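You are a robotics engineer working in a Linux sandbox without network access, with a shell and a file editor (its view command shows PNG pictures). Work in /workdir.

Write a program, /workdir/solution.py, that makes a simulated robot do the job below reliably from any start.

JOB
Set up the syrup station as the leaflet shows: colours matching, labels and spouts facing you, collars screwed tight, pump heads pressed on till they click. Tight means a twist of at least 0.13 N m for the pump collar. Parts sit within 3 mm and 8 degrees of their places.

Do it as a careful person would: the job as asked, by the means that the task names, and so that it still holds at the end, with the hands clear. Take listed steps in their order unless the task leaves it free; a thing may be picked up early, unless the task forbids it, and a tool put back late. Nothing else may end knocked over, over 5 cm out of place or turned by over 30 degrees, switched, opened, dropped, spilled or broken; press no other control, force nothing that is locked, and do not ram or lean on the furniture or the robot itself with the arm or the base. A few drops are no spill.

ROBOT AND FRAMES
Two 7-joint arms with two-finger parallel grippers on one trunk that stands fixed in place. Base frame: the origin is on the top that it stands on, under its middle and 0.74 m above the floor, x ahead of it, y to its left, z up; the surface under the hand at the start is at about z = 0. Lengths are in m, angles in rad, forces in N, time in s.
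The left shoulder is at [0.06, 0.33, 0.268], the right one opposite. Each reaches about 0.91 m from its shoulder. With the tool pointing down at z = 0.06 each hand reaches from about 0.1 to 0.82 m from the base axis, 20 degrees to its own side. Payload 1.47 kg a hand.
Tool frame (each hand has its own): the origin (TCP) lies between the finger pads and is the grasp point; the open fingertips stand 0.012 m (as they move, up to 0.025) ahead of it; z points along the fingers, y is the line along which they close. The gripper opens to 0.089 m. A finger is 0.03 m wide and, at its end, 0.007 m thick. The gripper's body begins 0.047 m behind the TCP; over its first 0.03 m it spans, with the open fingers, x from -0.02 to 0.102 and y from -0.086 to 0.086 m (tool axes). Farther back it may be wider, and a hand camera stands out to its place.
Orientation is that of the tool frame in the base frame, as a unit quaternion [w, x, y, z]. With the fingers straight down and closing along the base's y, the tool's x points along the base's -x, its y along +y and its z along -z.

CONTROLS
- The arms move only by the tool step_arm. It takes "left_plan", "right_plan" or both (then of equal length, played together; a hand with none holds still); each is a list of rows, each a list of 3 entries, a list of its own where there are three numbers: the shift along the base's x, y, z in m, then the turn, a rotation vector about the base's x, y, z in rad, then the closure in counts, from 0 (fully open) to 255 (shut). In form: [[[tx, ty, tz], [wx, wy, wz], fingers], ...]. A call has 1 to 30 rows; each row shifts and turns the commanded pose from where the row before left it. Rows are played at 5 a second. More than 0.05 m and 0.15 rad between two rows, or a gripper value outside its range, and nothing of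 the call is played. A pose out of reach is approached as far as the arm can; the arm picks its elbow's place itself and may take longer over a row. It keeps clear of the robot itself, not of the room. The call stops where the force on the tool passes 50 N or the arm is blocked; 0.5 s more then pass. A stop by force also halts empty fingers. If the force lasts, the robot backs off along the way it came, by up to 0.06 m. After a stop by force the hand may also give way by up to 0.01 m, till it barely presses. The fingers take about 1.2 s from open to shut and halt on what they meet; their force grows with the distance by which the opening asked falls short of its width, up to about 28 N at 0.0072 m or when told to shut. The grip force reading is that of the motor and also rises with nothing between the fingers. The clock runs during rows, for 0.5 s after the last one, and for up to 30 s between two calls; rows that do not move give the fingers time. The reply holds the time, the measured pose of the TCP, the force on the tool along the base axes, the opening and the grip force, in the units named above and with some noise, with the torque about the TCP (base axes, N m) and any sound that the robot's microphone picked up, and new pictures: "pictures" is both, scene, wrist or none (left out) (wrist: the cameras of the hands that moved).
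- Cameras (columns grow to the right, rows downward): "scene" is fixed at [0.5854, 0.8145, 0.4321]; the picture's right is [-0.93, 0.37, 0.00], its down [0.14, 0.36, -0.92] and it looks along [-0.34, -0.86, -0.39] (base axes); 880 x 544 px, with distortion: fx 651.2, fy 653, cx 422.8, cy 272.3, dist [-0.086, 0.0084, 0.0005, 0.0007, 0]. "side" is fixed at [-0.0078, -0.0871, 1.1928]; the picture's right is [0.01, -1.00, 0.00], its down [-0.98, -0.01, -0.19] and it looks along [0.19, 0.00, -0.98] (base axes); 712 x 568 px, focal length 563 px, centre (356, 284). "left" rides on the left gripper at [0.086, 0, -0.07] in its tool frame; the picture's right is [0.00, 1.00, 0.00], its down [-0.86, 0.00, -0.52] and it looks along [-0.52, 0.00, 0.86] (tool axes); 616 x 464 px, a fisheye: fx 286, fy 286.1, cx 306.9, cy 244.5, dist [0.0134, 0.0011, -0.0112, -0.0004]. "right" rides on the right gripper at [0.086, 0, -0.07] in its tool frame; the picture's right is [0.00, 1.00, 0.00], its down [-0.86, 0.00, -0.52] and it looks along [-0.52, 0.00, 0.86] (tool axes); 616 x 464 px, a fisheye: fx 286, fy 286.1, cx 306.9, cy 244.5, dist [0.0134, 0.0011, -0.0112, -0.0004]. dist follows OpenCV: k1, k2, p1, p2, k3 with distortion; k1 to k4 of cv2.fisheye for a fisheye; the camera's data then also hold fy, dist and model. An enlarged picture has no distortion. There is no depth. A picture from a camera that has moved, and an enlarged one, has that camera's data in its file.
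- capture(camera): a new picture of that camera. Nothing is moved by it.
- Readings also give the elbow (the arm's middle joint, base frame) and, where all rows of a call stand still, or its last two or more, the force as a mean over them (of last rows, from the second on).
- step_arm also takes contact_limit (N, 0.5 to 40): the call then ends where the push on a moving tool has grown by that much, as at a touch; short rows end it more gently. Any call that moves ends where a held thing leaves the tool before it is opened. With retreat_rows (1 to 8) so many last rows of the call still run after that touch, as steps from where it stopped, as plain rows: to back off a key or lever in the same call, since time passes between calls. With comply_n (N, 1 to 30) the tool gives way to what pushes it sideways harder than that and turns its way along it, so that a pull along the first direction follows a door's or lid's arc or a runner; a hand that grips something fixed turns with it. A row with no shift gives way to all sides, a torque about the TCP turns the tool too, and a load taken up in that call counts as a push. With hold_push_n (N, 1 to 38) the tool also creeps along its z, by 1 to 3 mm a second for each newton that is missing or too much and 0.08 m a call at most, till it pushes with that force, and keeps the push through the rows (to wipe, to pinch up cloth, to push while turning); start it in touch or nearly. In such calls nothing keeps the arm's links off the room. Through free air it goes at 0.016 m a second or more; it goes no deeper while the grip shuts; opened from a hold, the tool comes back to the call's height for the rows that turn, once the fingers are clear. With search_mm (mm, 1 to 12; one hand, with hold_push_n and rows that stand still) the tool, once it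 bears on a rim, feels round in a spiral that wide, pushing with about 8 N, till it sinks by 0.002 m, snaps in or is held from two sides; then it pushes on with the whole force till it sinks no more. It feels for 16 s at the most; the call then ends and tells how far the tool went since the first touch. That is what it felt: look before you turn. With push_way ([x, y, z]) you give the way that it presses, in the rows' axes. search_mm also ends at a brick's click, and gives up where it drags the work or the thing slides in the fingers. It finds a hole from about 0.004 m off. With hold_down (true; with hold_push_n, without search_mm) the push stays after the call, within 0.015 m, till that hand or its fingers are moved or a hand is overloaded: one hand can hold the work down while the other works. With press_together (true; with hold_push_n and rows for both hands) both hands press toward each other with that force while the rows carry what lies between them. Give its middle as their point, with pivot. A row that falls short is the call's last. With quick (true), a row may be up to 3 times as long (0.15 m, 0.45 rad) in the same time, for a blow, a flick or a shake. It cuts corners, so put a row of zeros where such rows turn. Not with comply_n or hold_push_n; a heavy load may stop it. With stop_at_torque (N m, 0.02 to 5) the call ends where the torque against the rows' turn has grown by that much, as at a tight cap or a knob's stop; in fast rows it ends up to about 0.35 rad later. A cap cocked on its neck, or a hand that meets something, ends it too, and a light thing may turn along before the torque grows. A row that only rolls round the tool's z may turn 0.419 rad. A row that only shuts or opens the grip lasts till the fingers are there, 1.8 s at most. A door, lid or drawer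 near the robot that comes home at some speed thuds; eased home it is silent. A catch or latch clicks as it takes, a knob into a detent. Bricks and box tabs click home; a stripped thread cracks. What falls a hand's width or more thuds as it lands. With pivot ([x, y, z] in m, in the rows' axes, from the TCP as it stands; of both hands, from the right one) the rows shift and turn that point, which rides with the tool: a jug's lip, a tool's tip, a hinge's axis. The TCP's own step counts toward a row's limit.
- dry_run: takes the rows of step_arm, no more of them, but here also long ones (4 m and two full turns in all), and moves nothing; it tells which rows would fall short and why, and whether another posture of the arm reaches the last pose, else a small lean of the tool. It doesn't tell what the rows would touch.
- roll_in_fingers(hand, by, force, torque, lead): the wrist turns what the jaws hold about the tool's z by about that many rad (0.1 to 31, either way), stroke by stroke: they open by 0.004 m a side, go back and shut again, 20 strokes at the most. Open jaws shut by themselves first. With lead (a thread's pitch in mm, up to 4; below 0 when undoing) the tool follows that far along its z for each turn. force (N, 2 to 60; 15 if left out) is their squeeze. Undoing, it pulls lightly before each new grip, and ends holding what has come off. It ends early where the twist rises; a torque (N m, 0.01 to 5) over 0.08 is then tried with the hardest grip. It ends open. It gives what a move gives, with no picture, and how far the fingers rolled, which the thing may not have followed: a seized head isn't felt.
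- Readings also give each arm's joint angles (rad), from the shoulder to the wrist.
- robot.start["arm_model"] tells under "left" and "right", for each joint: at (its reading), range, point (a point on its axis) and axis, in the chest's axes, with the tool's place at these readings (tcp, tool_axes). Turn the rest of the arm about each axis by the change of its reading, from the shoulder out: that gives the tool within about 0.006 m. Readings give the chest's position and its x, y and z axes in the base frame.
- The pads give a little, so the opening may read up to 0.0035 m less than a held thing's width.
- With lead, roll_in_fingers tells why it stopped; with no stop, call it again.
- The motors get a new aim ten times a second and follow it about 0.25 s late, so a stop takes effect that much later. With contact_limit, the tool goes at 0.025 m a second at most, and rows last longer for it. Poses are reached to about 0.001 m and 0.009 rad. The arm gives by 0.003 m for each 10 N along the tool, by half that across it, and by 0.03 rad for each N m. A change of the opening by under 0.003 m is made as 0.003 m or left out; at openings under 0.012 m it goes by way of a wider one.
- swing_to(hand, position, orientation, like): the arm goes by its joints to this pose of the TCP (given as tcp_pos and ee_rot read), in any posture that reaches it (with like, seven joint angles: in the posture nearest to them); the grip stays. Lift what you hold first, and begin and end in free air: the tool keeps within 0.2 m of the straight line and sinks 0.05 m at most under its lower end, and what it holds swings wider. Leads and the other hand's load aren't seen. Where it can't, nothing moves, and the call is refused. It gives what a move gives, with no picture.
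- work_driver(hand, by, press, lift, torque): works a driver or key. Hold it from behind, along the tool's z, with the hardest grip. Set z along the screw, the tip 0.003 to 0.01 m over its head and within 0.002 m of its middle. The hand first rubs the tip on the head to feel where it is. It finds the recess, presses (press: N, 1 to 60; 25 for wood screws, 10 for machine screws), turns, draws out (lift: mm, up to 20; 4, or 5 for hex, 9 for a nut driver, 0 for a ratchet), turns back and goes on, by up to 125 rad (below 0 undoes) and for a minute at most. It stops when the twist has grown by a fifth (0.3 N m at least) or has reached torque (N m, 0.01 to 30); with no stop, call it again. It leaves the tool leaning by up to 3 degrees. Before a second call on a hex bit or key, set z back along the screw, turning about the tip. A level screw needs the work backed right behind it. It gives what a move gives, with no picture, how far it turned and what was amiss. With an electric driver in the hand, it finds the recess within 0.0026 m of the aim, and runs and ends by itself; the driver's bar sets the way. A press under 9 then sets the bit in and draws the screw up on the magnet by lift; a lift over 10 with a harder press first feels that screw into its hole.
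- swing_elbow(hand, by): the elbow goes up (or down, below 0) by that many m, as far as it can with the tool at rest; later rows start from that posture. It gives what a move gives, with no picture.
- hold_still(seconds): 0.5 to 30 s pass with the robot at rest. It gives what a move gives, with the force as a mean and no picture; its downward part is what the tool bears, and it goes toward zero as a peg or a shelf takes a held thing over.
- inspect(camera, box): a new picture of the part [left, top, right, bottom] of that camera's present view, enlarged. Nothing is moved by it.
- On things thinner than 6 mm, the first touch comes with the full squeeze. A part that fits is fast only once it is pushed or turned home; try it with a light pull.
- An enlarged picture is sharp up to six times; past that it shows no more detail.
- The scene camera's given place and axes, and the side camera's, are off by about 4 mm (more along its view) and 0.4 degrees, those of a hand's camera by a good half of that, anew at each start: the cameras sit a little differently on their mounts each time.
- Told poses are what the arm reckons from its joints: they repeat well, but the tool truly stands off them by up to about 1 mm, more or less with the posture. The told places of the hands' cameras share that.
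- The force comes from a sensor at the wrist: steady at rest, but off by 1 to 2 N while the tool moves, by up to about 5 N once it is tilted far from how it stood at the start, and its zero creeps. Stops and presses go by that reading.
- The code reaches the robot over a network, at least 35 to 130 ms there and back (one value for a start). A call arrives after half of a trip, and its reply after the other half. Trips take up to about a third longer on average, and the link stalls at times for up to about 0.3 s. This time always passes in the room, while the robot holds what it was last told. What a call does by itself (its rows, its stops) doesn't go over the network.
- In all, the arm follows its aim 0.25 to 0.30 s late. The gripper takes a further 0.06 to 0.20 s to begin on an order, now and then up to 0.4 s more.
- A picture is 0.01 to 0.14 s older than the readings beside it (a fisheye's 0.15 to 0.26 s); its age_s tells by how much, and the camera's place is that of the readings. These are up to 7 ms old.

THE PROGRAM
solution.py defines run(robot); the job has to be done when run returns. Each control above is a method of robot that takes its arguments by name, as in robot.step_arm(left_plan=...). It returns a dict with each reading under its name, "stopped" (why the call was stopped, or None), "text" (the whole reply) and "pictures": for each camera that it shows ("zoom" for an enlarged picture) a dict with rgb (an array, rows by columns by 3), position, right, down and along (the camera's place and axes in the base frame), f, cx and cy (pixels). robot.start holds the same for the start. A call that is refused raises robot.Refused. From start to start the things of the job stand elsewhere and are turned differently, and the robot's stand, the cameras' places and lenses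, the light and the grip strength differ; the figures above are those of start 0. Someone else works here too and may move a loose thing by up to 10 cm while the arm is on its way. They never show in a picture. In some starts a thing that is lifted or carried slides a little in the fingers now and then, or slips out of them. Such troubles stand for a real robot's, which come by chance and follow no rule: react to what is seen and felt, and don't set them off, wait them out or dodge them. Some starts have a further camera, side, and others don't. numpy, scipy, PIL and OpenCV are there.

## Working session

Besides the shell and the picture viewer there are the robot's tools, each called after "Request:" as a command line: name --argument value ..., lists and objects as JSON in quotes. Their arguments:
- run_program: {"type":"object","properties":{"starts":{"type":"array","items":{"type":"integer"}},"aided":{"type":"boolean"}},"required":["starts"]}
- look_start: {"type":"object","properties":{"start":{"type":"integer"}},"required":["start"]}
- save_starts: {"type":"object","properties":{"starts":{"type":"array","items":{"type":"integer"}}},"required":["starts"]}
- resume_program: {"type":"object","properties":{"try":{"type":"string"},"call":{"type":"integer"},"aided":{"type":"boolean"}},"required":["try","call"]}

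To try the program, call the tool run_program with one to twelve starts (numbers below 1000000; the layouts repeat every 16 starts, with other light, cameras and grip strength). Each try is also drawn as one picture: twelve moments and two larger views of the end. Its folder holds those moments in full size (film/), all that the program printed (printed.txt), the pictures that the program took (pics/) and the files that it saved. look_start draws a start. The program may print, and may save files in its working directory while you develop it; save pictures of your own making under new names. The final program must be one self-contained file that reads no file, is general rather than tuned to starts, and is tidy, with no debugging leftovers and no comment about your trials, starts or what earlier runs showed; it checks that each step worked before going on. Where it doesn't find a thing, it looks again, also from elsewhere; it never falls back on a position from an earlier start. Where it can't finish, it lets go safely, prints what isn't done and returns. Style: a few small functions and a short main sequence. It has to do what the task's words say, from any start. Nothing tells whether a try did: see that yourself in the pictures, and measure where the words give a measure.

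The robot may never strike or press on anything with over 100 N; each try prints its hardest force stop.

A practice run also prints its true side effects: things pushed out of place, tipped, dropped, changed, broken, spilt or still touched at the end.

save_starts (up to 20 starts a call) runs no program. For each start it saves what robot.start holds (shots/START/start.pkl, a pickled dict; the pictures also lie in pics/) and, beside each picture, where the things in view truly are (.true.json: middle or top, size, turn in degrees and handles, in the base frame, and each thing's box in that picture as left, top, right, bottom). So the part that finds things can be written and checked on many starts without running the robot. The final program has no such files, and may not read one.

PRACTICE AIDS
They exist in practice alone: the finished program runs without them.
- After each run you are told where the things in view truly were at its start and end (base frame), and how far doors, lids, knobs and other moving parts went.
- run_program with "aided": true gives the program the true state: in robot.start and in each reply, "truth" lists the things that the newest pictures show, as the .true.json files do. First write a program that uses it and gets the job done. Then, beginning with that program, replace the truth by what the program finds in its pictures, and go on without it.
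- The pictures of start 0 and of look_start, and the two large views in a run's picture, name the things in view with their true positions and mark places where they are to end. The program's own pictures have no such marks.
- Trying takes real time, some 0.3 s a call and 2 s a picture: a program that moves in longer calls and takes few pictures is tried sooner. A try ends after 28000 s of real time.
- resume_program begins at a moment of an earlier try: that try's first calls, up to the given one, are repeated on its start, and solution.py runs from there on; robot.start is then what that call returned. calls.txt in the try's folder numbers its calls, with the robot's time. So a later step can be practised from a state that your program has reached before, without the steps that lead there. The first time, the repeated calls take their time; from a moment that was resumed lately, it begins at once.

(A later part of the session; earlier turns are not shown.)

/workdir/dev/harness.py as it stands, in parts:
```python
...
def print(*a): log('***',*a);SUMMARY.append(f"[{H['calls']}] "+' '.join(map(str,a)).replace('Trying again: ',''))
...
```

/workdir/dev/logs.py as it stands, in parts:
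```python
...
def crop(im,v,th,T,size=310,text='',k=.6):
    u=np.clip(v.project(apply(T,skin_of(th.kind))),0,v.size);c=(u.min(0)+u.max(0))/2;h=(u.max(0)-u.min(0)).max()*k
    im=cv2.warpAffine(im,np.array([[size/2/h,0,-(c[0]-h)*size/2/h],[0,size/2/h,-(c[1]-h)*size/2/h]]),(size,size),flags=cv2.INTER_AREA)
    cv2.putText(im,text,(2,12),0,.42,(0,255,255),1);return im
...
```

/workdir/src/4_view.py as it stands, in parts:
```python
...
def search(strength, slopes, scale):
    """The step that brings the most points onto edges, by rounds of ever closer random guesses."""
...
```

Request:
run_program --starts '[205,203,193,199,204,206,195,197]' --aided false

```text
start 205: the program ran to its end; ended at 1544 s after 914 calls; force stops 0; side effects: none; picture: runs/042_start205/film.png
truly, at the start (base frame, m): drip pan middle [0.2, 0.566, 0.008], turned -88.0 degrees; drip grate middle [0.277, 0.57, 0.01], turned -90.0 degrees; small grenadine bottle middle [0.353, 0.476, 0.061], turned -86.0 degrees; syrup pump middle [0.335, 0.031, 0.076], turned -98.0 degrees; small mint bottle middle [0.446, 0.394, 0.061], turned 180.0 degrees; syrup pump middle [0.325, -0.043, 0.076], turned -98.0 degrees; small lemon bottle middle [0.479, 0.605, 0.061], turned 24.0 degrees; syrup pump middle [0.314, -0.118, 0.076], turned -98.0 degrees; pump collar middle [0.093, 0.418, 0.009], turned -151.0 degrees; pump head middle [0.292, -0.245, 0.014], turned -91.0 degrees; pump collar middle [0.183, 0.167, 0.009], turned 18.0 degrees; pump head middle [0.082, 0.244, 0.014], turned -103.0 degrees; pump collar middle [0.076, 0.069, 0.009], turned -23.0 degrees; pump head middle [0.039, 0.139, 0.014], turned -89.0 degrees; pump stand middle [0.26, -0.034, 0.05], turned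 -98.0 degrees; syrup rack middle [0.312, 0.25, 0.021], turned -90.0 degrees
truly, at the end (base frame, m): drip pan middle [0.268, 0.252, 0.018], turned 90.0 degrees; drip grate middle [0.268, 0.251, 0.024], turned 89.0 degrees; small grenadine bottle middle [0.347, 0.339, 0.071], turned -90.0 degrees; syrup pump middle [0.348, 0.339, 0.107], turned -54.0 degrees; small mint bottle middle [0.347, 0.251, 0.071], turned -90.0 degrees; syrup pump middle [0.346, 0.251, 0.107], turned -32.0 degrees; small lemon bottle middle [0.346, 0.162, 0.071], turned -90.0 degrees; syrup pump middle [0.347, 0.163, 0.107], turned -60.0 degrees; pump collar middle [0.347, 0.251, 0.129], turned 109.0 degrees; pump head middle [0.325, 0.339, 0.173], turned -90.0 degrees; pump collar middle [0.347, 0.339, 0.129], turned -122.0 degrees; pump head middle [0.324, 0.252, 0.173], turned -93.0 degrees; pump collar middle [0.346, 0.162, 0.129], turned -64.0 degrees; pump head middle [0.324, 0.162, 0.173], turned -89.0 degrees
Trying again: the collar is not where it was
The syrup station is set up.

start 203: the program ran to its end; ended at 1501 s after 873 calls; force stops 0; side effects: none; picture: runs/042_start203/film.png
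truly, at the start (base frame, m): drip pan middle [0.094, 0.032, 0.008], turned -90.0 degrees; drip grate middle [0.258, 0.066, 0.01], turned -96.0 degrees; small grenadine bottle middle [0.017, -0.184, 0.061], turned -122.0 degrees; syrup pump middle [0.189, -0.476, 0.076], turned -101.0 degrees; small mint bottle middle [0.35, -0.03, 0.061], turned -64.0 degrees; syrup pump middle [0.175, -0.549, 0.076], turned -101.0 degrees; small lemon bottle middle [0.389, 0.182, 0.061], turned -53.0 degrees; syrup pump middle [0.16, -0.623, 0.076], turned -101.0 degrees; pump collar middle [-0.08, -0.054, 0.009], turned 160.0 degrees; pump head middle [0.348, -0.693, 0.014], turned 81.0 degrees; pump collar middle [0.338, -0.46, 0.009], turned -7.0 degrees; pump head middle [0.091, -0.466, 0.024], turned -7.0 degrees; pump collar middle [0.389, -0.573, 0.009], turned -87.0 degrees; pump head middle [0.346, -0.333, 0.014], turned 132.0 degrees; leaflet middle [0.502, -0.27, 0.133], turned -90.0 degrees; pump stand middle [0.11, -0.537, 0.05], turned -101.0 degrees
truly, at the end (base frame, m): drip pan middle [0.167, -0.251, 0.018], turned -90.0 degrees; drip grate middle [0.167, -0.251, 0.024], turned 90.0 degrees; small grenadine bottle middle [0.246, -0.161, 0.071], turned -88.0 degrees; syrup pump middle [0.246, -0.161, 0.107], turned -30.0 degrees; small mint bottle middle [0.246, -0.249, 0.071], turned -90.0 degrees; syrup pump middle [0.246, -0.249, 0.107], turned 3.0 degrees; small lemon bottle middle [0.247, -0.338, 0.071], turned -90.0 degrees; syrup pump middle [0.246, -0.338, 0.107], turned -30.0 degrees; pump collar middle [0.247, -0.338, 0.129], turned -84.0 degrees; pump head middle [0.223, -0.161, 0.173], turned -89.0 degrees; pump collar middle [0.246, -0.161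, 0.129], turned 71.0 degrees; pump head middle [0.223, -0.249, 0.173], turned -90.0 degrees; pump collar middle [0.246, -0.249, 0.129], turned -43.0 degrees; pump head middle [0.224, -0.338, 0.173], turned -89.0 degrees
The syrup station is set up.

start 193: the program ran to its end; ended at 1487 s after 829 calls; force stops 0; side effects: none; picture: runs/042_start193/film.png
truly, at the start (base frame, m): drip pan middle [0.519, 0.464, 0.008], turned -135.0 degrees; drip grate middle [0.35, 0.494, 0.01], turned -160.0 degrees; small grenadine bottle middle [0.53, 0.357, 0.061], turned 24.0 degrees; syrup pump middle [0.295, -0.023, 0.076], turned -133.0 degrees; small mint bottle middle [0.662, 0.24, 0.061], turned 69.0 degrees; syrup pump middle [0.244, -0.078, 0.076], turned -133.0 degrees; small lemon bottle middle [0.718, 0.367, 0.061], turned -122.0 degrees; syrup pump middle [0.192, -0.133, 0.076], turned -133.0 degrees; pump collar middle [0.209, 0.241, 0.009], turned -12.0 degrees; pump head middle [0.064, -0.138, 0.014], turned -60.0 degrees; pump collar middle [0.556, 0.142, 0.009], turned -148.0 degrees; pump head middle [0.133, -0.022, 0.024], turned -31.0 degrees; pump collar middle [0.063, 0.176, 0.009], turned 99.0 degrees; pump head middle [-0.02, 0.203, 0.014], turned -96.0 degrees; leaflet middle [0.574, -0.058, 0.133], turned -132.0 degrees; syrup rack middle [0.397, 0.168, 0.021], turned -135.0 degrees
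truly, at the end (base frame, m): drip pan middle [0.365, 0.2, 0.018], turned -136.0 degrees; drip grate middle [0.365, 0.201, 0.024], turned -136.0 degrees; small grenadine bottle middle [0.483, 0.206, 0.071], turned -135.0 degrees; syrup pump middle [0.484, 0.206, 0.107], turned -105.0 degrees; small mint bottle middle [0.421, 0.145, 0.071], turned -134.0 degrees; syrup pump middle [0.421, 0.145, 0.107], turned -70.0 degrees; small lemon bottle middle [0.358, 0.083, 0.071], turned -136.0 degrees; syrup pump middle [0.358, 0.083, 0.107], turned 108.0 degrees; pump collar middle [0.483, 0.206, 0.129], turned -41.0 degrees; pump head middle [0.468, 0.222, 0.173], turned -135.0 degrees; pump collar middle [0.358, 0.083, 0.129], turned 80.0 degrees; pump head middle [0.405, 0.161, 0.173], turned -136.0 degrees; pump collar middle [0.421, 0.145, 0.129], turned 171.0 degrees; pump head middle [0.343, 0.1, 0.173], turned -137.0 degrees
Trying again: the yellow bottle did not go into its place
The syrup station is set up.

start 199: the program ran to its end; ended at 1621 s after 926 calls; force stops 0; side effects: none; picture: runs/042_start199/film.png
truly, at the start (base frame, m): drip pan middle [0.198, 0.293, 0.008], turned -73.0 degrees; drip grate middle [0.323, 0.252, 0.01], turned -87.0 degrees; small grenadine bottle middle [0.453, 0.223, 0.061], turned 90.0 degrees; syrup pump middle [0.299, -0.294, 0.076], turned -76.0 degrees; small mint bottle middle [0.451, 0.406, 0.061], turned -98.0 degrees; syrup pump middle [0.317, -0.367, 0.076], turned -76.0 degrees; small lemon bottle middle [0.081, 0.204, 0.061], turned 100.0 degrees; syrup pump middle [0.336, -0.44, 0.076], turned -76.0 degrees; pump collar middle [0.155, 0.007, 0.009], turned 105.0 degrees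; pump head middle [0.229, -0.361, 0.024], turned -82.0 degrees; pump collar middle [0.211, 0.132, 0.009], turned 84.0 degrees; pump head middle [0.19, -0.477, 0.024], turned 7.0 degrees; pump collar middle [0.153, -0.14, 0.009], turned -165.0 degrees; pump head middle [0.475, -0.324, 0.014], turned 61.0 degrees; pump stand middle [0.254, -0.383, 0.05], turned -76.0 degrees; syrup rack middle [0.312, -0.05, 0.021], turned -90.0 degrees
truly, at the end (base frame, m): drip pan middle [0.268, -0.05, 0.018], turned 90.0 degrees; drip grate middle [0.268, -0.05, 0.024], turned -90.0 degrees; small grenadine bottle middle [0.347, 0.036, 0.071], turned -90.0 degrees; syrup pump middle [0.348, 0.036, 0.107], turned -62.0 degrees; small mint bottle middle [0.347, -0.051, 0.071], turned -89.0 degrees; syrup pump middle [0.347, -0.052, 0.107], turned -30.0 degrees; small lemon bottle middle [0.348, -0.139, 0.071], turned -90.0 degrees; syrup pump middle [0.348, -0.14, 0.107], turned -29.0 degrees; pump collar middle [0.347, 0.036, 0.129], turned 96.0 degrees; pump head middle [0.325, 0.036, 0.173], turned -90.0 degrees; pump collar middle [0.347, -0.051, 0.129], turned 48.0 degrees; pump head middle [0.324, -0.052, 0.173], turned -89.0 degrees; pump collar middle [0.348, -0.139, 0.129], turned -152.0 degrees; pump head middle [0.325, -0.139, 0.173], turned -91.0 degrees
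Trying again: the pan has slid between the jaws
The grate has slipped out of the jaws.
The syrup station is set up.

start 204: the program ran to its end; ended at 1451 s after 840 calls; force stops 0; side effects: none; picture: runs/042_start204/film.png
truly, at the start (base frame, m): drip pan middle [0.08, 0.51, 0.008], turned -27.0 degrees; drip grate middle [0.312, 0.587, 0.01], turned -78.0 degrees; small grenadine bottle middle [0.416, 0.608, 0.061], turned -111.0 degrees; syrup pump middle [0.321, 0.027, 0.076], turned -90.0 degrees; small mint bottle middle [0.195, 0.717, 0.061], turned -104.0 degrees; syrup pump middle [0.321, -0.048, 0.076], turned -90.0 degrees; small lemon bottle middle [0.457, 0.454, 0.061], turned 127.0 degrees; syrup pump middle [0.321, -0.123, 0.076], turned -90.0 degrees; pump collar middle [0.179, 0.377, 0.009], turned 151.0 degrees; pump head middle [0.245, -0.248, 0.014], turned 106.0 degrees; pump collar middle [0.117, 0.07, 0.009], turned 179.0 degrees; pump head middle [0.245, -0.002, 0.024], turned 97.0 degrees; pump collar middle [0.383, 0.066, 0.009], turned -92.0 degrees; pump head middle [0.143, 0.221, 0.014], turned 144.0 degrees; leaflet middle [0.564, 0.15, 0.133], turned -85.0 degrees; pump stand middle [0.256, -0.048, 0.05], turned -90.0 degrees
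truly, at the end (base frame, m): drip pan middle [0.268, 0.251, 0.018], turned 90.0 degrees; drip grate middle [0.268, 0.252, 0.024], turned 90.0 degrees; small grenadine bottle middle [0.348, 0.338, 0.071], turned -90.0 degrees; syrup pump middle [0.349, 0.339, 0.107], turned -29.0 degrees; small mint bottle middle [0.347, 0.25, 0.071], turned -90.0 degrees; syrup pump middle [0.346, 0.251, 0.107], turned -60.0 degrees; small lemon bottle middle [0.346, 0.163, 0.071], turned -90.0 degrees; syrup pump middle [0.346, 0.162, 0.107], turned -59.0 degrees; pump collar middle [0.348, 0.338, 0.129], turned 112.0 degrees; pump head middle [0.326, 0.339, 0.173], turned -90.0 degrees; pump collar middle [0.346, 0.163, 0.129], turned 125.0 degrees; pump head middle [0.324, 0.251, 0.173], turned -90.0 degrees; pump collar middle [0.347, 0.25, 0.129], turned -100.0 degrees; pump head middle [0.324, 0.163, 0.173], turned -90.0 degrees
Trying again: the pan is not where it was
The syrup station is set up.

start 206: the program ran to its end; ended at 1616 s after 949 calls; force stops 0; side effects: none; picture: runs/042_start206/film.png
truly, at the start (base frame, m): drip pan middle [0.068, 0.554, 0.008], turned -113.0 degrees; drip grate middle [0.26, 0.564, 0.01], turned -88.0 degrees; small grenadine bottle middle [0.393, 0.516, 0.061], turned 130.0 degrees; syrup pump middle [0.323, 0.035, 0.076], turned -90.0 degrees; small mint bottle middle [0.455, 0.407, 0.061], turned 165.0 degrees; syrup pump middle [0.323, -0.04, 0.076], turned -90.0 degrees; small lemon bottle middle [0.527, 0.63, 0.061], turned 99.0 degrees; syrup pump middle [0.323, -0.115, 0.076], turned -90.0 degrees; pump collar middle [0.462, 0.233, 0.009], turned 97.0 degrees; pump head middle [0.198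, -0.041, 0.024], turned 143.0 degrees; pump collar middle [0.107, 0.216, 0.009], turned 105.0 degrees; pump head middle [0.082, -0.072, 0.014], turned 36.0 degrees; pump collar middle [0.114, 0.108, 0.009], turned -128.0 degrees; pump head middle [0.441, 0.108, 0.014], turned 27.0 degrees; leaflet middle [0.611, 0.147, 0.133], turned -90.0 degrees; pump stand middle [0.258, -0.04, 0.05], turned -90.0 degrees
truly, at the end (base frame, m): drip pan middle [0.268, 0.253, 0.018], turned 89.0 degrees; drip grate middle [0.267, 0.253, 0.024], turned -91.0 degrees; small grenadine bottle middle [0.348, 0.34, 0.071], turned -90.0 degrees; syrup pump middle [0.348, 0.339, 0.107], turned -30.0 degrees; small mint bottle middle [0.346, 0.252, 0.071], turned -90.0 degrees; syrup pump middle [0.347, 0.251, 0.107], turned -30.0 degrees; small lemon bottle middle [0.346, 0.163, 0.071], turned -90.0 degrees; syrup pump middle [0.347, 0.163, 0.107], turned -60.0 degrees; pump collar middle [0.346, 0.163, 0.129], turned 120.0 degrees; pump head middle [0.325, 0.34, 0.173], turned -91.0 degrees; pump collar middle [0.348, 0.34, 0.129], turned -32.0 degrees; pump head middle [0.324, 0.252, 0.173], turned -91.0 degrees; pump collar middle [0.346, 0.252, 0.129], turned -170.0 degrees; pump head middle [0.324, 0.164, 0.173], turned -90.0 degrees
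Trying again: the pan is not where it was
Trying again: the grate is not where it was
Trying again: the grate is not where it was
Trying again: the grate is not where it was
Trying again: the grate is not where it was
Trying again: the yellow head has slid between the jaws
The syrup station is set up.

start 195: the program ran to its end; ended at 1568 s after 909 calls; force stops 1, the hardest at 50 N; side effects: none; picture: runs/042_start195/film.png
truly, at the start (base frame, m): drip pan middle [0.193, 0.282, 0.008], turned -91.0 degrees; drip grate middle [0.3, 0.341, 0.01], turned -100.0 degrees; small grenadine bottle middle [0.416, 0.273, 0.061], turned 19.0 degrees; syrup pump middle [0.356, -0.214, 0.076], turned -92.0 degrees; small mint bottle middle [0.039, 0.106, 0.061], turned -15.0 degrees; syrup pump middle [0.353, -0.289, 0.076], turned -92.0 degrees; small lemon bottle middle [0.549, 0.407, 0.061], turned 117.0 degrees; syrup pump middle [0.35, -0.364, 0.076], turned -92.0 degrees; pump collar middle [0.138, 0.015, 0.009], turned 52.0 degrees; pump head middle [0.362, -0.461, 0.014], turned -58.0 degrees; pump collar middle [0.432, -0.187, 0.009], turned 36.0 degrees; pump head middle [0.244, -0.262, 0.024], turned -78.0 degrees; pump collar middle [0.172, 0.095, 0.009], turned 30.0 degrees; pump head middle [0.464, 0.078, 0.014], turned 148.0 degrees; leaflet middle [0.629, -0.016, 0.133], turned -91.0 degrees; pump stand middle [0.287, -0.286, 0.05], turned -92.0 degrees
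truly, at the end (base frame, m): drip pan middle [0.268, 0.0, 0.018], turned 90.0 degrees; drip grate middle [0.268, 0.0, 0.024], turned 90.0 degrees; small grenadine bottle middle [0.347, 0.088, 0.071], turned -89.0 degrees; syrup pump middle [0.347, 0.087, 0.107], turned -45.0 degrees; small mint bottle middle [0.347, 0.0, 0.071], turned -89.0 degrees; syrup pump middle [0.346, -0.001, 0.107], turned -26.0 degrees; small lemon bottle middle [0.346, -0.089, 0.071], turned -90.0 degrees; syrup pump middle [0.347, -0.089, 0.107], turned -60.0 degrees; pump collar middle [0.347, 0.088, 0.129], turned 36.0 degrees; pump head middle [0.325, 0.087, 0.173], turned -90.0 degrees; pump collar middle [0.346, -0.089, 0.129], turned -2.0 degrees; pump head middle [0.324, -0.001, 0.173], turned -90.0 degrees; pump collar middle [0.347, 0.0, 0.129], turned -18.0 degrees; pump head middle [0.325, -0.089, 0.173], turned -91.0 degrees
Trying again: the grate is not where it was
The pump has slipped out of the jaws.
The syrup station is set up.

start 197: the program ran to its end; ended at 1472 s after 827 calls; force stops 2, the hardest at 50 N; side effects: none; picture: runs/042_start197/film.png
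truly, at the start (base frame, m): drip pan middle [0.426, 0.574, 0.008], turned 42.0 degrees; drip grate middle [0.752, 0.375, 0.01], turned -137.0 degrees; small grenadine bottle middle [0.538, 0.348, 0.061], turned -157.0 degrees; syrup pump middle [0.269, -0.108, 0.076], turned -150.0 degrees; small mint bottle middle [0.342, 0.312, 0.061], turned -37.0 degrees; syrup pump middle [0.204, -0.145, 0.076], turned -150.0 degrees; small lemon bottle middle [0.556, 0.47, 0.061], turned 97.0 degrees; syrup pump middle [0.139, -0.183, 0.076], turned -150.0 degrees; pump collar middle [0.605, 0.232, 0.009], turned -45.0 degrees; pump head middle [0.204, -0.05, 0.024], turned -133.0 degrees; pump collar middle [0.235, 0.362, 0.009], turned -71.0 degrees; pump head middle [-0.048, 0.113, 0.014], turned -86.0 degrees; pump collar middle [0.1, 0.226, 0.009], turned 17.0 degrees; pump head middle [0.564, 0.147, 0.014], turned -52.0 degrees; leaflet middle [0.572, -0.066, 0.133], turned -142.0 degrees; syrup rack middle [0.397, 0.168, 0.021], turned -135.0 degrees
truly, at the end (base frame, m): drip pan middle [0.367, 0.201, 0.018], turned -135.0 degrees; drip grate middle [0.367, 0.201, 0.024], turned -135.0 degrees; small grenadine bottle middle [0.485, 0.206, 0.071], turned -133.0 degrees; syrup pump middle [0.485, 0.206, 0.107], turned -103.0 degrees; small mint bottle middle [0.422, 0.143, 0.071], turned -135.0 degrees; syrup pump middle [0.423, 0.143, 0.107], turned -104.0 degrees; small lemon bottle middle [0.361, 0.081, 0.071], turned -135.0 degrees; syrup pump middle [0.36, 0.081, 0.107], turned 135.0 degrees; pump collar middle [0.361, 0.081, 0.129], turned -69.0 degrees; pump head middle [0.469, 0.222, 0.173], turned -135.0 degrees; pump collar middle [0.422, 0.143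, 0.129], turned -126.0 degrees; pump head middle [0.407, 0.159, 0.173], turned -135.0 degrees; pump collar middle [0.485, 0.206, 0.129], turned 61.0 degrees; pump head middle [0.344, 0.097, 0.173], turned -135.0 degrees
Trying again: the collar is not where it was
The syrup station is set up.
```

```bash
. /workdir/dev/env; cd /workdir; cp solution.py bak/solution_042.py; rm -rf bak/src_042; cp -r src bak/src_042; ls runs/042_start205 runs/042_start205/film; ls runs/042_start205/pics | tail -5; python -c "
from PIL import Image
print(Image.open('runs/042_start205/film.png').size)"
```

```text
runs/042_start205:
calls.txt
film
film.png
pics
printed.txt
solution.py

runs/042_start205/film:
00_0s.png
01_47s.png
02_83s.png
03_133s.png
04_217s.png
05_351s.png
06_486s.png
07_665s.png
08_830s.png
09_1081s.png
10_1264s.png
11_1544s.png
959_zoom.png
974_left.json
974_left.png
975_zoom.json
975_zoom.png
(1280, 1000)
```

View /workdir/runs/042_start205/film.png

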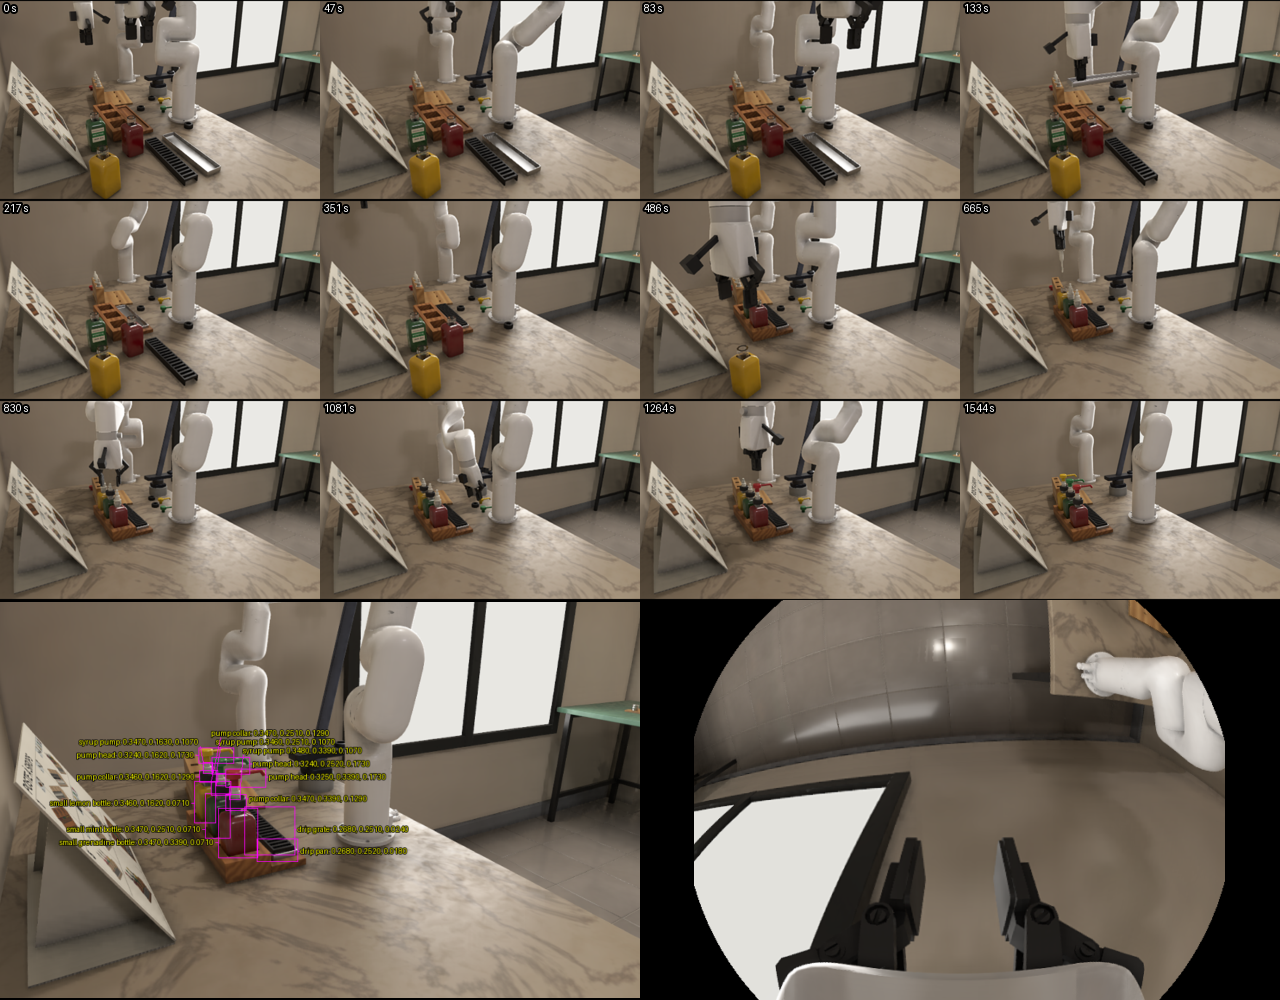

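```bash
. /workdir/dev/env; cd /workdir; cat > dev/ends.py <<'E'
import sys,glob,re
from PIL import Image,ImageDraw
ds=sorted(glob.glob(f'/workdir/runs/{sys.argv[1]}_start*'))
W=400;im=Image.new('RGB',(4*W,((len(ds)+3)//4)*W))
for i,d in enumerate(ds):
    ps=sorted([p for p in glob.glob(d+'/pics/*.png') if 'left' in p or 'right' in p],key=lambda p:int(re.search(r'(\d+)_\w+\.png',p).group(1)))
    a=Image.open(ps[-1]).crop((128,40,488,400)).resize((W,W),Image.LANCZOS)
    ImageDraw.Draw(a).text((4,4),d.split('_')[-1],fill='cyan');im.paste(a,(i%4*W,i//4*W))
im.save('/workdir/dev/t.png')
E
python dev/ends.py 042
```

```text
(no output)
```

View /workdir/dev/t.png

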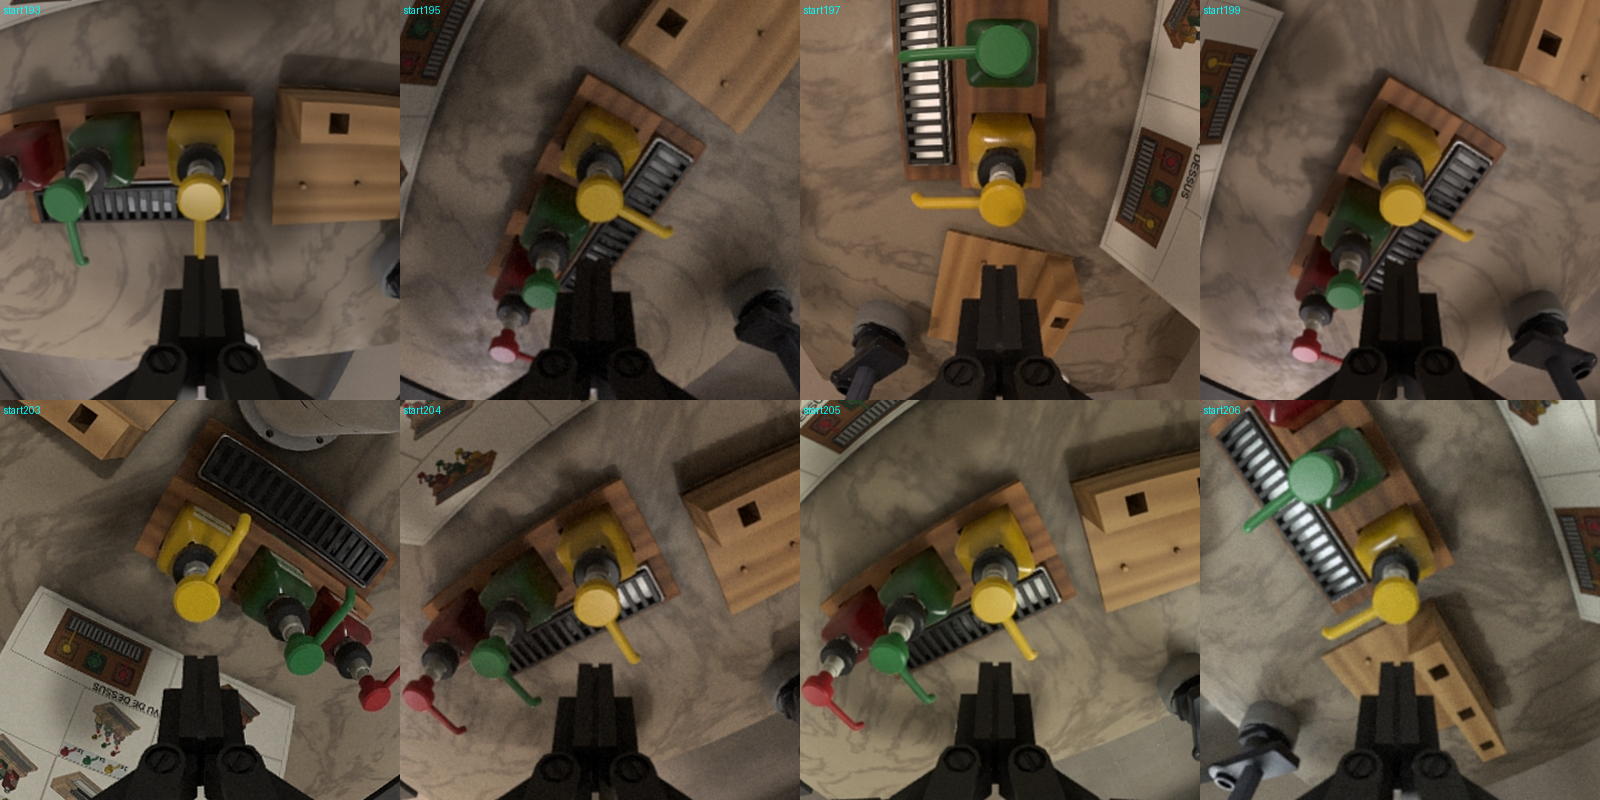

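```bash
. /workdir/dev/env; cd /workdir; head -3 runs/042_start197/calls.txt | cut -c1-200; for s in 195 197; do echo == $s; grep -n -i -B2 -A2 "50 N\|passed\|overload" runs/042_start$s/calls.txt | cut -c1-220 | head -24; done
```

```text
1 0.8 s step_arm
2 2.1 s step_arm
3 3.2 s hold_still
== 195
== 197
```

Request:
run_program --starts '[208,210,212,214,216,217,218,223]' --aided false

```text
start 208: the program ran to its end; ended at 1538 s after 871 calls; force stops 0; side effects: none; picture: runs/043_start208/film.png
truly, at the start (base frame, m): drip pan middle [0.102, 0.213, 0.008], turned -177.0 degrees; drip grate middle [0.319, 0.293, 0.01], turned -101.0 degrees; small grenadine bottle middle [0.553, 0.224, 0.061], turned 163.0 degrees; syrup pump middle [0.323, -0.265, 0.076], turned -90.0 degrees; small mint bottle middle [0.423, 0.206, 0.061], turned 90.0 degrees; syrup pump middle [0.323, -0.34, 0.076], turned -90.0 degrees; small lemon bottle middle [0.456, 0.393, 0.061], turned -92.0 degrees; syrup pump middle [0.323, -0.415, 0.076], turned -90.0 degrees; pump collar middle [0.18, -0.16, 0.009], turned -141.0 degrees; pump head middle [0.205, -0.531, 0.014], turned -93.0 degrees; pump collar middle [0.126, 0.101, 0.009], turned 134.0 degrees; pump head middle [0.092, -0.161, 0.014], turned 129.0 degrees; pump collar middle [0.083, -0.065, 0.009], turned -30.0 degrees; pump head middle [0.406, -0.298, 0.014], turned -115.0 degrees; leaflet middle [0.586, -0.099, 0.133], turned -91.0 degrees; pump stand middle [0.258, -0.34, 0.05], turned -90.0 degrees
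truly, at the end (base frame, m): drip pan middle [0.268, -0.051, 0.018], turned 90.0 degrees; drip grate middle [0.268, -0.052, 0.024], turned -90.0 degrees; small grenadine bottle middle [0.347, 0.038, 0.071], turned -89.0 degrees; syrup pump middle [0.346, 0.039, 0.107], turned -89.0 degrees; small mint bottle middle [0.347, -0.05, 0.071], turned -89.0 degrees; syrup pump middle [0.348, -0.05, 0.107], turned -59.0 degrees; small lemon bottle middle [0.347, -0.138, 0.071], turned -90.0 degrees; syrup pump middle [0.347, -0.138, 0.107], turned -27.0 degrees; pump collar middle [0.347, -0.05, 0.129], turned -174.0 degrees; pump head middle [0.324, 0.04, 0.173], turned -93.0 degrees; pump collar middle [0.347, -0.138, 0.129], turned 59.0 degrees; pump head middle [0.325, -0.05, 0.173], turned -91.0 degrees; pump collar middle [0.347, 0.038, 0.129], turned -15.0 degrees; pump head middle [0.325, -0.138, 0.173], turned -91.0 degrees
The syrup station is set up.

start 210: the program ran to its end; ended at 1532 s after 904 calls; force stops 0; side effects: none; picture: runs/043_start210/film.png
truly, at the start (base frame, m): drip pan middle [0.226, 0.255, 0.008], turned -177.0 degrees; drip grate middle [0.186, 0.043, 0.01], turned -101.0 degrees; small grenadine bottle middle [0.355, 0.112, 0.061], turned -78.0 degrees; syrup pump middle [0.222, -0.459, 0.076], turned -87.0 degrees; small mint bottle middle [0.051, -0.183, 0.061], turned 174.0 degrees; syrup pump middle [0.226, -0.534, 0.076], turned -87.0 degrees; small lemon bottle middle [0.482, 0.066, 0.061], turned -15.0 degrees; syrup pump middle [0.23, -0.609, 0.076], turned -87.0 degrees; pump collar middle [0.142, -0.282, 0.009], turned -95.0 degrees; pump head middle [0.301, -0.615, 0.014], turned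 9.0 degrees; pump collar middle [0.436, -0.443, 0.009], turned -11.0 degrees; pump head middle [0.089, -0.493, 0.024], turned 8.0 degrees; pump collar middle [0.19, -0.13, 0.009], turned 55.0 degrees; pump head middle [0.332, -0.463, 0.014], turned -170.0 degrees; leaflet middle [0.593, -0.209, 0.133], turned -92.0 degrees; syrup rack middle [0.312, -0.25, 0.021], turned -90.0 degrees
truly, at the end (base frame, m): drip pan middle [0.268, -0.25, 0.018], turned 90.0 degrees; drip grate middle [0.267, -0.251, 0.024], turned -90.0 degrees; small grenadine bottle middle [0.347, -0.162, 0.071], turned -89.0 degrees; syrup pump middle [0.346, -0.162, 0.107], turned -18.0 degrees; small mint bottle middle [0.347, -0.25, 0.071], turned -89.0 degrees; syrup pump middle [0.347, -0.251, 0.107], turned 1.0 degrees; small lemon bottle middle [0.347, -0.339, 0.071], turned -90.0 degrees; syrup pump middle [0.347, -0.339, 0.107], turned -30.0 degrees; pump collar middle [0.347, -0.339, 0.129], turned -91.0 degrees; pump head middle [0.324, -0.162, 0.173], turned -91.0 degrees; pump collar middle [0.347, -0.25, 0.129], turned 2.0 degrees; pump head middle [0.325, -0.25, 0.174], turned -91.0 degrees; pump collar middle [0.347, -0.162, 0.129], turned -13.0 degrees; pump head middle [0.325, -0.339, 0.173], turned -91.0 degrees
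The pan has slipped out of the jaws.
Trying again: the collar has slid between the jaws
Trying again: the collar did not go into its place
The syrup station is set up.

start 212: the program ran to its end; ended at 1530 s after 888 calls; force stops 0; side effects: none; picture: runs/043_start212/film.png
truly, at the start (base frame, m): drip pan middle [0.164, 0.232, 0.008], turned 94.0 degrees; drip grate middle [0.351, 0.275, 0.01], turned 57.0 degrees; small grenadine bottle middle [0.226, 0.442, 0.061], turned -153.0 degrees; syrup pump middle [0.327, -0.322, 0.076], turned -95.0 degrees; small mint bottle middle [0.442, 0.1, 0.061], turned -4.0 degrees; syrup pump middle [0.32, -0.396, 0.076], turned -95.0 degrees; small lemon bottle middle [0.043, 0.178, 0.061], turned -106.0 degrees; syrup pump middle [0.314, -0.471, 0.076], turned -95.0 degrees; pump collar middle [0.432, -0.053, 0.009], turned -127.0 degrees; pump head middle [0.489, -0.178, 0.014], turned 169.0 degrees; pump collar middle [0.192, -0.179, 0.009], turned 16.0 degrees; pump head middle [0.44, -0.355, 0.014], turned 2.0 degrees; pump collar middle [0.11, -0.113, 0.009], turned 132.0 degrees; pump head middle [0.22, -0.236, 0.014], turned -109.0 degrees; syrup rack middle [0.312, -0.05, 0.021], turned -90.0 degrees; pump stand middle [0.255, -0.39, 0.05], turned -95.0 degrees
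truly, at the end (base frame, m): drip pan middle [0.268, -0.049, 0.018], turned -90.0 degrees; drip grate middle [0.267, -0.049, 0.024], turned -90.0 degrees; small grenadine bottle middle [0.347, 0.038, 0.071], turned -89.0 degrees; syrup pump middle [0.347, 0.038, 0.107], turned -29.0 degrees; small mint bottle middle [0.347, -0.05, 0.071], turned -89.0 degrees; syrup pump middle [0.347, -0.049, 0.107], turned -60.0 degrees; small lemon bottle middle [0.347, -0.138, 0.071], turned -89.0 degrees; syrup pump middle [0.347, -0.138, 0.107], turned -30.0 degrees; pump collar middle [0.347, -0.05, 0.129], turned -129.0 degrees; pump head middle [0.325, 0.039, 0.173], turned -91.0 degrees; pump collar middle [0.347, 0.038, 0.129], turned 158.0 degrees; pump head middle [0.324, -0.049, 0.173], turned -90.0 degrees; pump collar middle [0.347, -0.138, 0.129], turned 147.0 degrees; pump head middle [0.324, -0.138, 0.173], turned -90.0 degrees
Trying again: the pan is not where it was
The syrup station is set up.

start 214: the program ran to its end; ended at 1481 s after 882 calls; force stops 1, the hardest at 50 N; side effects: none; picture: runs/043_start214/film.png
truly, at the start (base frame, m): drip pan middle [0.099, 0.547, 0.008], turned -163.0 degrees; drip grate middle [0.281, 0.561, 0.01], turned -87.0 degrees; small grenadine bottle middle [0.41, 0.466, 0.061], turned 68.0 degrees; syrup pump middle [0.323, 0.024, 0.076], turned -90.0 degrees; small mint bottle middle [0.298, 0.764, 0.061], turned 75.0 degrees; syrup pump middle [0.324, -0.051, 0.076], turned -90.0 degrees; small lemon bottle middle [0.399, 0.681, 0.061], turned -85.0 degrees; syrup pump middle [0.324, -0.126, 0.076], turned -90.0 degrees; pump collar middle [0.152, 0.201, 0.009], turned -126.0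 degrees; pump head middle [0.185, -0.213, 0.014], turned -72.0 degrees; pump collar middle [0.17, 0.377, 0.009], turned -66.0 degrees; pump head middle [0.063, 0.091, 0.014], turned -177.0 degrees; pump collar middle [0.386, -0.026, 0.009], turned -120.0 degrees; pump head middle [0.143, 0.097, 0.014], turned 138.0 degrees; leaflet middle [0.585, 0.138, 0.133], turned -79.0 degrees; pump stand middle [0.258, -0.051, 0.05], turned -90.0 degrees
truly, at the end (base frame, m): drip pan middle [0.267, 0.252, 0.018], turned 90.0 degrees; drip grate middle [0.266, 0.252, 0.024], turned -90.0 degrees; small grenadine bottle middle [0.346, 0.339, 0.071], turned -89.0 degrees; syrup pump middle [0.346, 0.339, 0.107], turned -28.0 degrees; small mint bottle middle [0.346, 0.251, 0.071], turned -90.0 degrees; syrup pump middle [0.346, 0.251, 0.107], turned -59.0 degrees; small lemon bottle middle [0.346, 0.163, 0.071], turned -88.0 degrees; syrup pump middle [0.346, 0.163, 0.107], turned -59.0 degrees; pump collar middle [0.346, 0.251, 0.129], turned -138.0 degrees; pump head middle [0.324, 0.339, 0.173], turned -90.0 degrees; pump collar middle [0.346, 0.339, 0.129], turned -104.0 degrees; pump head middle [0.323, 0.251, 0.173], turned -90.0 degrees; pump collar middle [0.346, 0.163, 0.129], turned -161.0 degrees; pump head middle [0.324, 0.163, 0.173], turned -90.0 degrees
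Trying again: the grate is not where it was
Trying again: the grate is not where it was
The syrup station is set up.

start 216: the program ran to its end; ended at 1523 s after 929 calls; force stops 0; side effects: none; picture: runs/043_start216/film.png
truly, at the start (base frame, m): drip pan middle [0.024, 0.545, 0.008], turned 113.0 degrees; drip grate middle [0.274, 0.477, 0.01], turned -17.0 degrees; small grenadine bottle middle [0.277, 0.604, 0.061], turned -174.0 degrees; syrup pump middle [0.223, 0.035, 0.076], turned -90.0 degrees; small mint bottle middle [0.348, 0.241, 0.061], turned 29.0 degrees; syrup pump middle [0.223, -0.04, 0.076], turned -90.0 degrees; small lemon bottle middle [0.373, 0.658, 0.061], turned 136.0 degrees; syrup pump middle [0.223, -0.115, 0.076], turned -90.0 degrees; pump collar middle [0.081, 0.237, 0.009], turned -141.0 degrees; pump head middle [0.34, 0.053, 0.014], turned -7.0 degrees; pump collar middle [-0.054, 0.077, 0.009], turned 34.0 degrees; pump head middle [0.047, -0.183, 0.014], turned 50.0 degrees; pump collar middle [0.28, 0.067, 0.009], turned -177.0 degrees; pump head middle [-0.005, 0.17, 0.014], turned -22.0 degrees; leaflet middle [0.512, 0.293, 0.133], turned -92.0 degrees; pump stand middle [0.158, -0.04, 0.05], turned -90.0 degrees
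truly, at the end (base frame, m): drip pan middle [0.168, 0.252, 0.018], turned -90.0 degrees; drip grate middle [0.167, 0.251, 0.024], turned -90.0 degrees; small grenadine bottle middle [0.247, 0.339, 0.071], turned -90.0 degrees; syrup pump middle [0.246, 0.339, 0.107], turned -121.0 degrees; small mint bottle middle [0.247, 0.25, 0.071], turned -89.0 degrees; syrup pump middle [0.246, 0.25, 0.107], turned -88.0 degrees; small lemon bottle middle [0.246, 0.162, 0.071], turned -90.0 degrees; syrup pump middle [0.247, 0.162, 0.107], turned -87.0 degrees; pump collar middle [0.247, 0.339, 0.129], turned -59.0 degrees; pump head middle [0.224, 0.339, 0.173], turned -90.0 degrees; pump collar middle [0.246, 0.162, 0.129], turned -10.0 degrees; pump head middle [0.224, 0.25, 0.173], turned -90.0 degrees; pump collar middle [0.247, 0.25, 0.129], turned -157.0 degrees; pump head middle [0.225, 0.162, 0.173], turned -91.0 degrees
Trying again: the pan is not where it was
Trying again: the grate has slid between the jaws
Trying again: the grate has slid between the jaws
The syrup station is set up.

start 217: the program ran to its end; ended at 1533 s after 921 calls; force stops 0; side effects: none; picture: runs/043_start217/film.png
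truly, at the start (base frame, m): drip pan middle [0.086, 0.517, 0.008], turned -52.0 degrees; drip grate middle [0.424, 0.585, 0.01], turned 66.0 degrees; small grenadine bottle middle [0.274, 0.453, 0.061], turned 0.0 degrees; syrup pump middle [0.318, 0.0, 0.076], turned -90.0 degrees; small mint bottle middle [0.449, 0.354, 0.061], turned 72.0 degrees; syrup pump middle [0.318, -0.075, 0.076], turned -90.0 degrees; small lemon bottle middle [0.28, 0.694, 0.061], turned 43.0 degrees; syrup pump middle [0.317, -0.15, 0.076], turned -90.0 degrees; pump collar middle [0.082, 0.157, 0.009], turned -92.0 degrees; pump head middle [0.236, 0.005, 0.024], turned -6.0 degrees; pump collar middle [0.155, 0.084, 0.009], turned 30.0 degrees; pump head middle [0.395, -0.064, 0.014], turned -129.0 degrees; pump collar middle [0.081, 0.084, 0.009], turned -178.0 degrees; pump head middle [0.172, 0.253, 0.014], turned -11.0 degrees; pump stand middle [0.252, -0.075, 0.05], turned -90.0 degrees; syrup rack middle [0.312, 0.25, 0.021], turned -90.0 degrees
truly, at the end (base frame, m): drip pan middle [0.266, 0.248, 0.018], turned 89.0 degrees; drip grate middle [0.265, 0.248, 0.024], turned -91.0 degrees; small grenadine bottle middle [0.346, 0.334, 0.071], turned -91.0 degrees; syrup pump middle [0.345, 0.334, 0.107], turned -33.0 degrees; small mint bottle middle [0.344, 0.246, 0.071], turned -90.0 degrees; syrup pump middle [0.345, 0.246, 0.107], turned -60.0 degrees; small lemon bottle middle [0.343, 0.158, 0.071], turned -89.0 degrees; syrup pump middle [0.344, 0.158, 0.107], turned -72.0 degrees; pump collar middle [0.346, 0.334, 0.129], turned -39.0 degrees; pump head middle [0.323, 0.335, 0.173], turned -91.0 degrees; pump collar middle [0.343, 0.158, 0.129], turned -8.0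 degrees; pump head middle [0.322, 0.245, 0.173], turned -88.0 degrees; pump collar middle [0.344, 0.246, 0.129], turned -166.0 degrees; pump head middle [0.322, 0.158, 0.173], turned -91.0 degrees
Trying again: the grate is not where it was
Trying again: the yellow bottle has slid between the jaws
Trying again: the red head has slid between the jaws
The syrup station is set up.

start 218: the program ran to its end; ended at 1504 s after 859 calls; force stops 1, the hardest at 50 N; side effects: none; picture: runs/043_start218/film.png
truly, at the start (base frame, m): drip pan middle [0.081, 0.518, 0.008], turned -96.0 degrees; drip grate middle [0.211, 0.444, 0.01], turned -80.0 degrees; small grenadine bottle middle [0.343, 0.369, 0.061], turned -71.0 degrees; syrup pump middle [0.276, -0.075, 0.076], turned -82.0 degrees; small mint bottle middle [0.444, 0.494, 0.061], turned -5.0 degrees; syrup pump middle [0.286, -0.149, 0.076], turned -82.0 degrees; small lemon bottle middle [0.465, 0.296, 0.061], turned -75.0 degrees; syrup pump middle [0.297, -0.223, 0.076], turned -82.0 degrees; pump collar middle [0.16, 0.222, 0.009], turned -96.0 degrees; pump head middle [0.144, 0.052, 0.014], turned 92.0 degrees; pump collar middle [0.096, 0.225, 0.009], turned 68.0 degrees; pump head middle [0.148, -0.24, 0.024], turned -18.0 degrees; pump collar middle [0.129, 0.123, 0.009], turned 71.0 degrees; pump head middle [0.435, -0.088, 0.014], turned -138.0 degrees; syrup rack middle [0.312, 0.15, 0.021], turned -90.0 degrees; leaflet middle [0.62, 0.161, 0.133], turned -91.0 degrees
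truly, at the end (base frame, m): drip pan middle [0.269, 0.153, 0.018], turned 89.0 degrees; drip grate middle [0.268, 0.154, 0.024], turned 89.0 degrees; small grenadine bottle middle [0.348, 0.24, 0.071], turned -90.0 degrees; syrup pump middle [0.349, 0.24, 0.107], turned -60.0 degrees; small mint bottle middle [0.348, 0.151, 0.071], turned -90.0 degrees; syrup pump middle [0.348, 0.151, 0.107], turned -67.0 degrees; small lemon bottle middle [0.347, 0.063, 0.071], turned -90.0 degrees; syrup pump middle [0.346, 0.064, 0.107], turned -31.0 degrees; pump collar middle [0.347, 0.063, 0.129], turned 125.0 degrees; pump head middle [0.326, 0.24, 0.173], turned -90.0 degrees; pump collar middle [0.348, 0.151, 0.129], turned 174.0 degrees; pump head middle [0.326, 0.151, 0.173], turned -91.0 degrees; pump collar middle [0.348, 0.24, 0.129], turned 35.0 degrees; pump head middle [0.324, 0.064, 0.173], turned -90.0 degrees
Trying again: the collar is not where it was
The syrup station is set up.

start 223: the program ran to its end; ended at 1522 s after 892 calls; force stops 0; side effects: none; picture: runs/043_start223/film.png
truly, at the start (base frame, m): drip pan middle [0.198, 0.482, 0.008], turned -90.0 degrees; drip grate middle [0.278, 0.477, 0.01], turned -86.0 degrees; small grenadine bottle middle [0.471, 0.295, 0.061], turned -8.0 degrees; syrup pump middle [0.323, -0.065, 0.076], turned -90.0 degrees; small mint bottle middle [0.093, 0.189, 0.061], turned -69.0 degrees; syrup pump middle [0.323, -0.14, 0.076], turned -90.0 degrees; small lemon bottle middle [0.379, 0.444, 0.061], turned -158.0 degrees; syrup pump middle [0.323, -0.215, 0.076], turned -90.0 degrees; pump collar middle [0.169, 0.135, 0.009], turned 157.0 degrees; pump head middle [0.32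, -0.345, 0.014], turned -24.0 degrees; pump collar middle [0.089, 0.45, 0.009], turned -93.0 degrees; pump head middle [0.104, -0.185, 0.014], turned 51.0 degrees; pump collar middle [0.46, -0.093, 0.009], turned -137.0 degrees; pump head middle [0.226, -0.218, 0.024], turned -87.0 degrees; leaflet middle [0.634, 0.208, 0.133], turned -89.0 degrees; syrup rack middle [0.312, 0.15, 0.021], turned -90.0 degrees
truly, at the end (base frame, m): drip pan middle [0.268, 0.154, 0.018], turned 89.0 degrees; drip grate middle [0.267, 0.155, 0.024], turned 89.0 degrees; small grenadine bottle middle [0.348, 0.241, 0.071], turned -90.0 degrees; syrup pump middle [0.349, 0.24, 0.107], turned -60.0 degrees; small mint bottle middle [0.348, 0.152, 0.071], turned -91.0 degrees; syrup pump middle [0.348, 0.152, 0.107], turned -61.0 degrees; small lemon bottle middle [0.345, 0.064, 0.071], turned -90.0 degrees; syrup pump middle [0.345, 0.065, 0.107], turned -60.0 degrees; pump collar middle [0.348, 0.241, 0.129], turned 148.0 degrees; pump head middle [0.326, 0.24, 0.173], turned -91.0 degrees; pump collar middle [0.345, 0.064, 0.129], turned 138.0 degrees; pump head middle [0.325, 0.153, 0.173], turned -91.0 degrees; pump collar middle [0.348, 0.152, 0.129], turned -123.0 degrees; pump head middle [0.323, 0.065, 0.173], turned -91.0 degrees
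Trying again: the left hand was stopped on its way down
The syrup station is set up.
```

```bash
. /workdir/dev/env; cd /workdir; md5sum solution.py runs/042_start205/solution.py runs/043_start223/solution.py; python dev/ends.py 043; for d in runs/042_start195 runs/042_start197 runs/043_start214 runs/043_start218; do echo == $d; awk '{$1="";$2="";$3="";print}' $d/calls.txt | sort | uniq -c | sort -rn | cut -c1-160 | head -12; done; grep -n "open(\|pickle\|truth\|import os\|TODO\|debug" solution.py; grep -n "print(" solution.py | cut -c1-140
```

```text
43512a34548ab69132a1b1d771871a94  solution.py
43512a34548ab69132a1b1d771871a94  runs/042_start205/solution.py
43512a34548ab69132a1b1d771871a94  runs/043_start223/solution.py
== runs/042_start195
    350    step_arm
    161    swing_to
    121    inspect
    118    hold_still
    118    capture
     38    dry_run
      3    roll_in_fingers
== runs/042_start197
    347    step_arm
    113    inspect
    110    hold_still
    110    capture
    106    swing_to
     37    dry_run
      3    roll_in_fingers
== runs/043_start214
    349    step_arm
    154    swing_to
    114    inspect
    112    hold_still
    112    capture
     38    dry_run
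      3    roll_in_fingers
== runs/043_start218
    339    step_arm
    154    swing_to
    110    inspect
    108    hold_still
    108    capture
     37    dry_run
      3    roll_in_fingers
1106:        print("Looking again for: " + ", ".join(map(str, missing)))
1388:        print(f"The {arm.load} has slipped out of the jaws.")
1647:    print(f"The {tray} does not lie flat.")
1739:            print(f"Trying again: {trouble}")
1773:        print(f"Stopped: {trouble}")
1776:    print("Not done: " + ", ".join(left) if left else "The syrup station is set up.")
```

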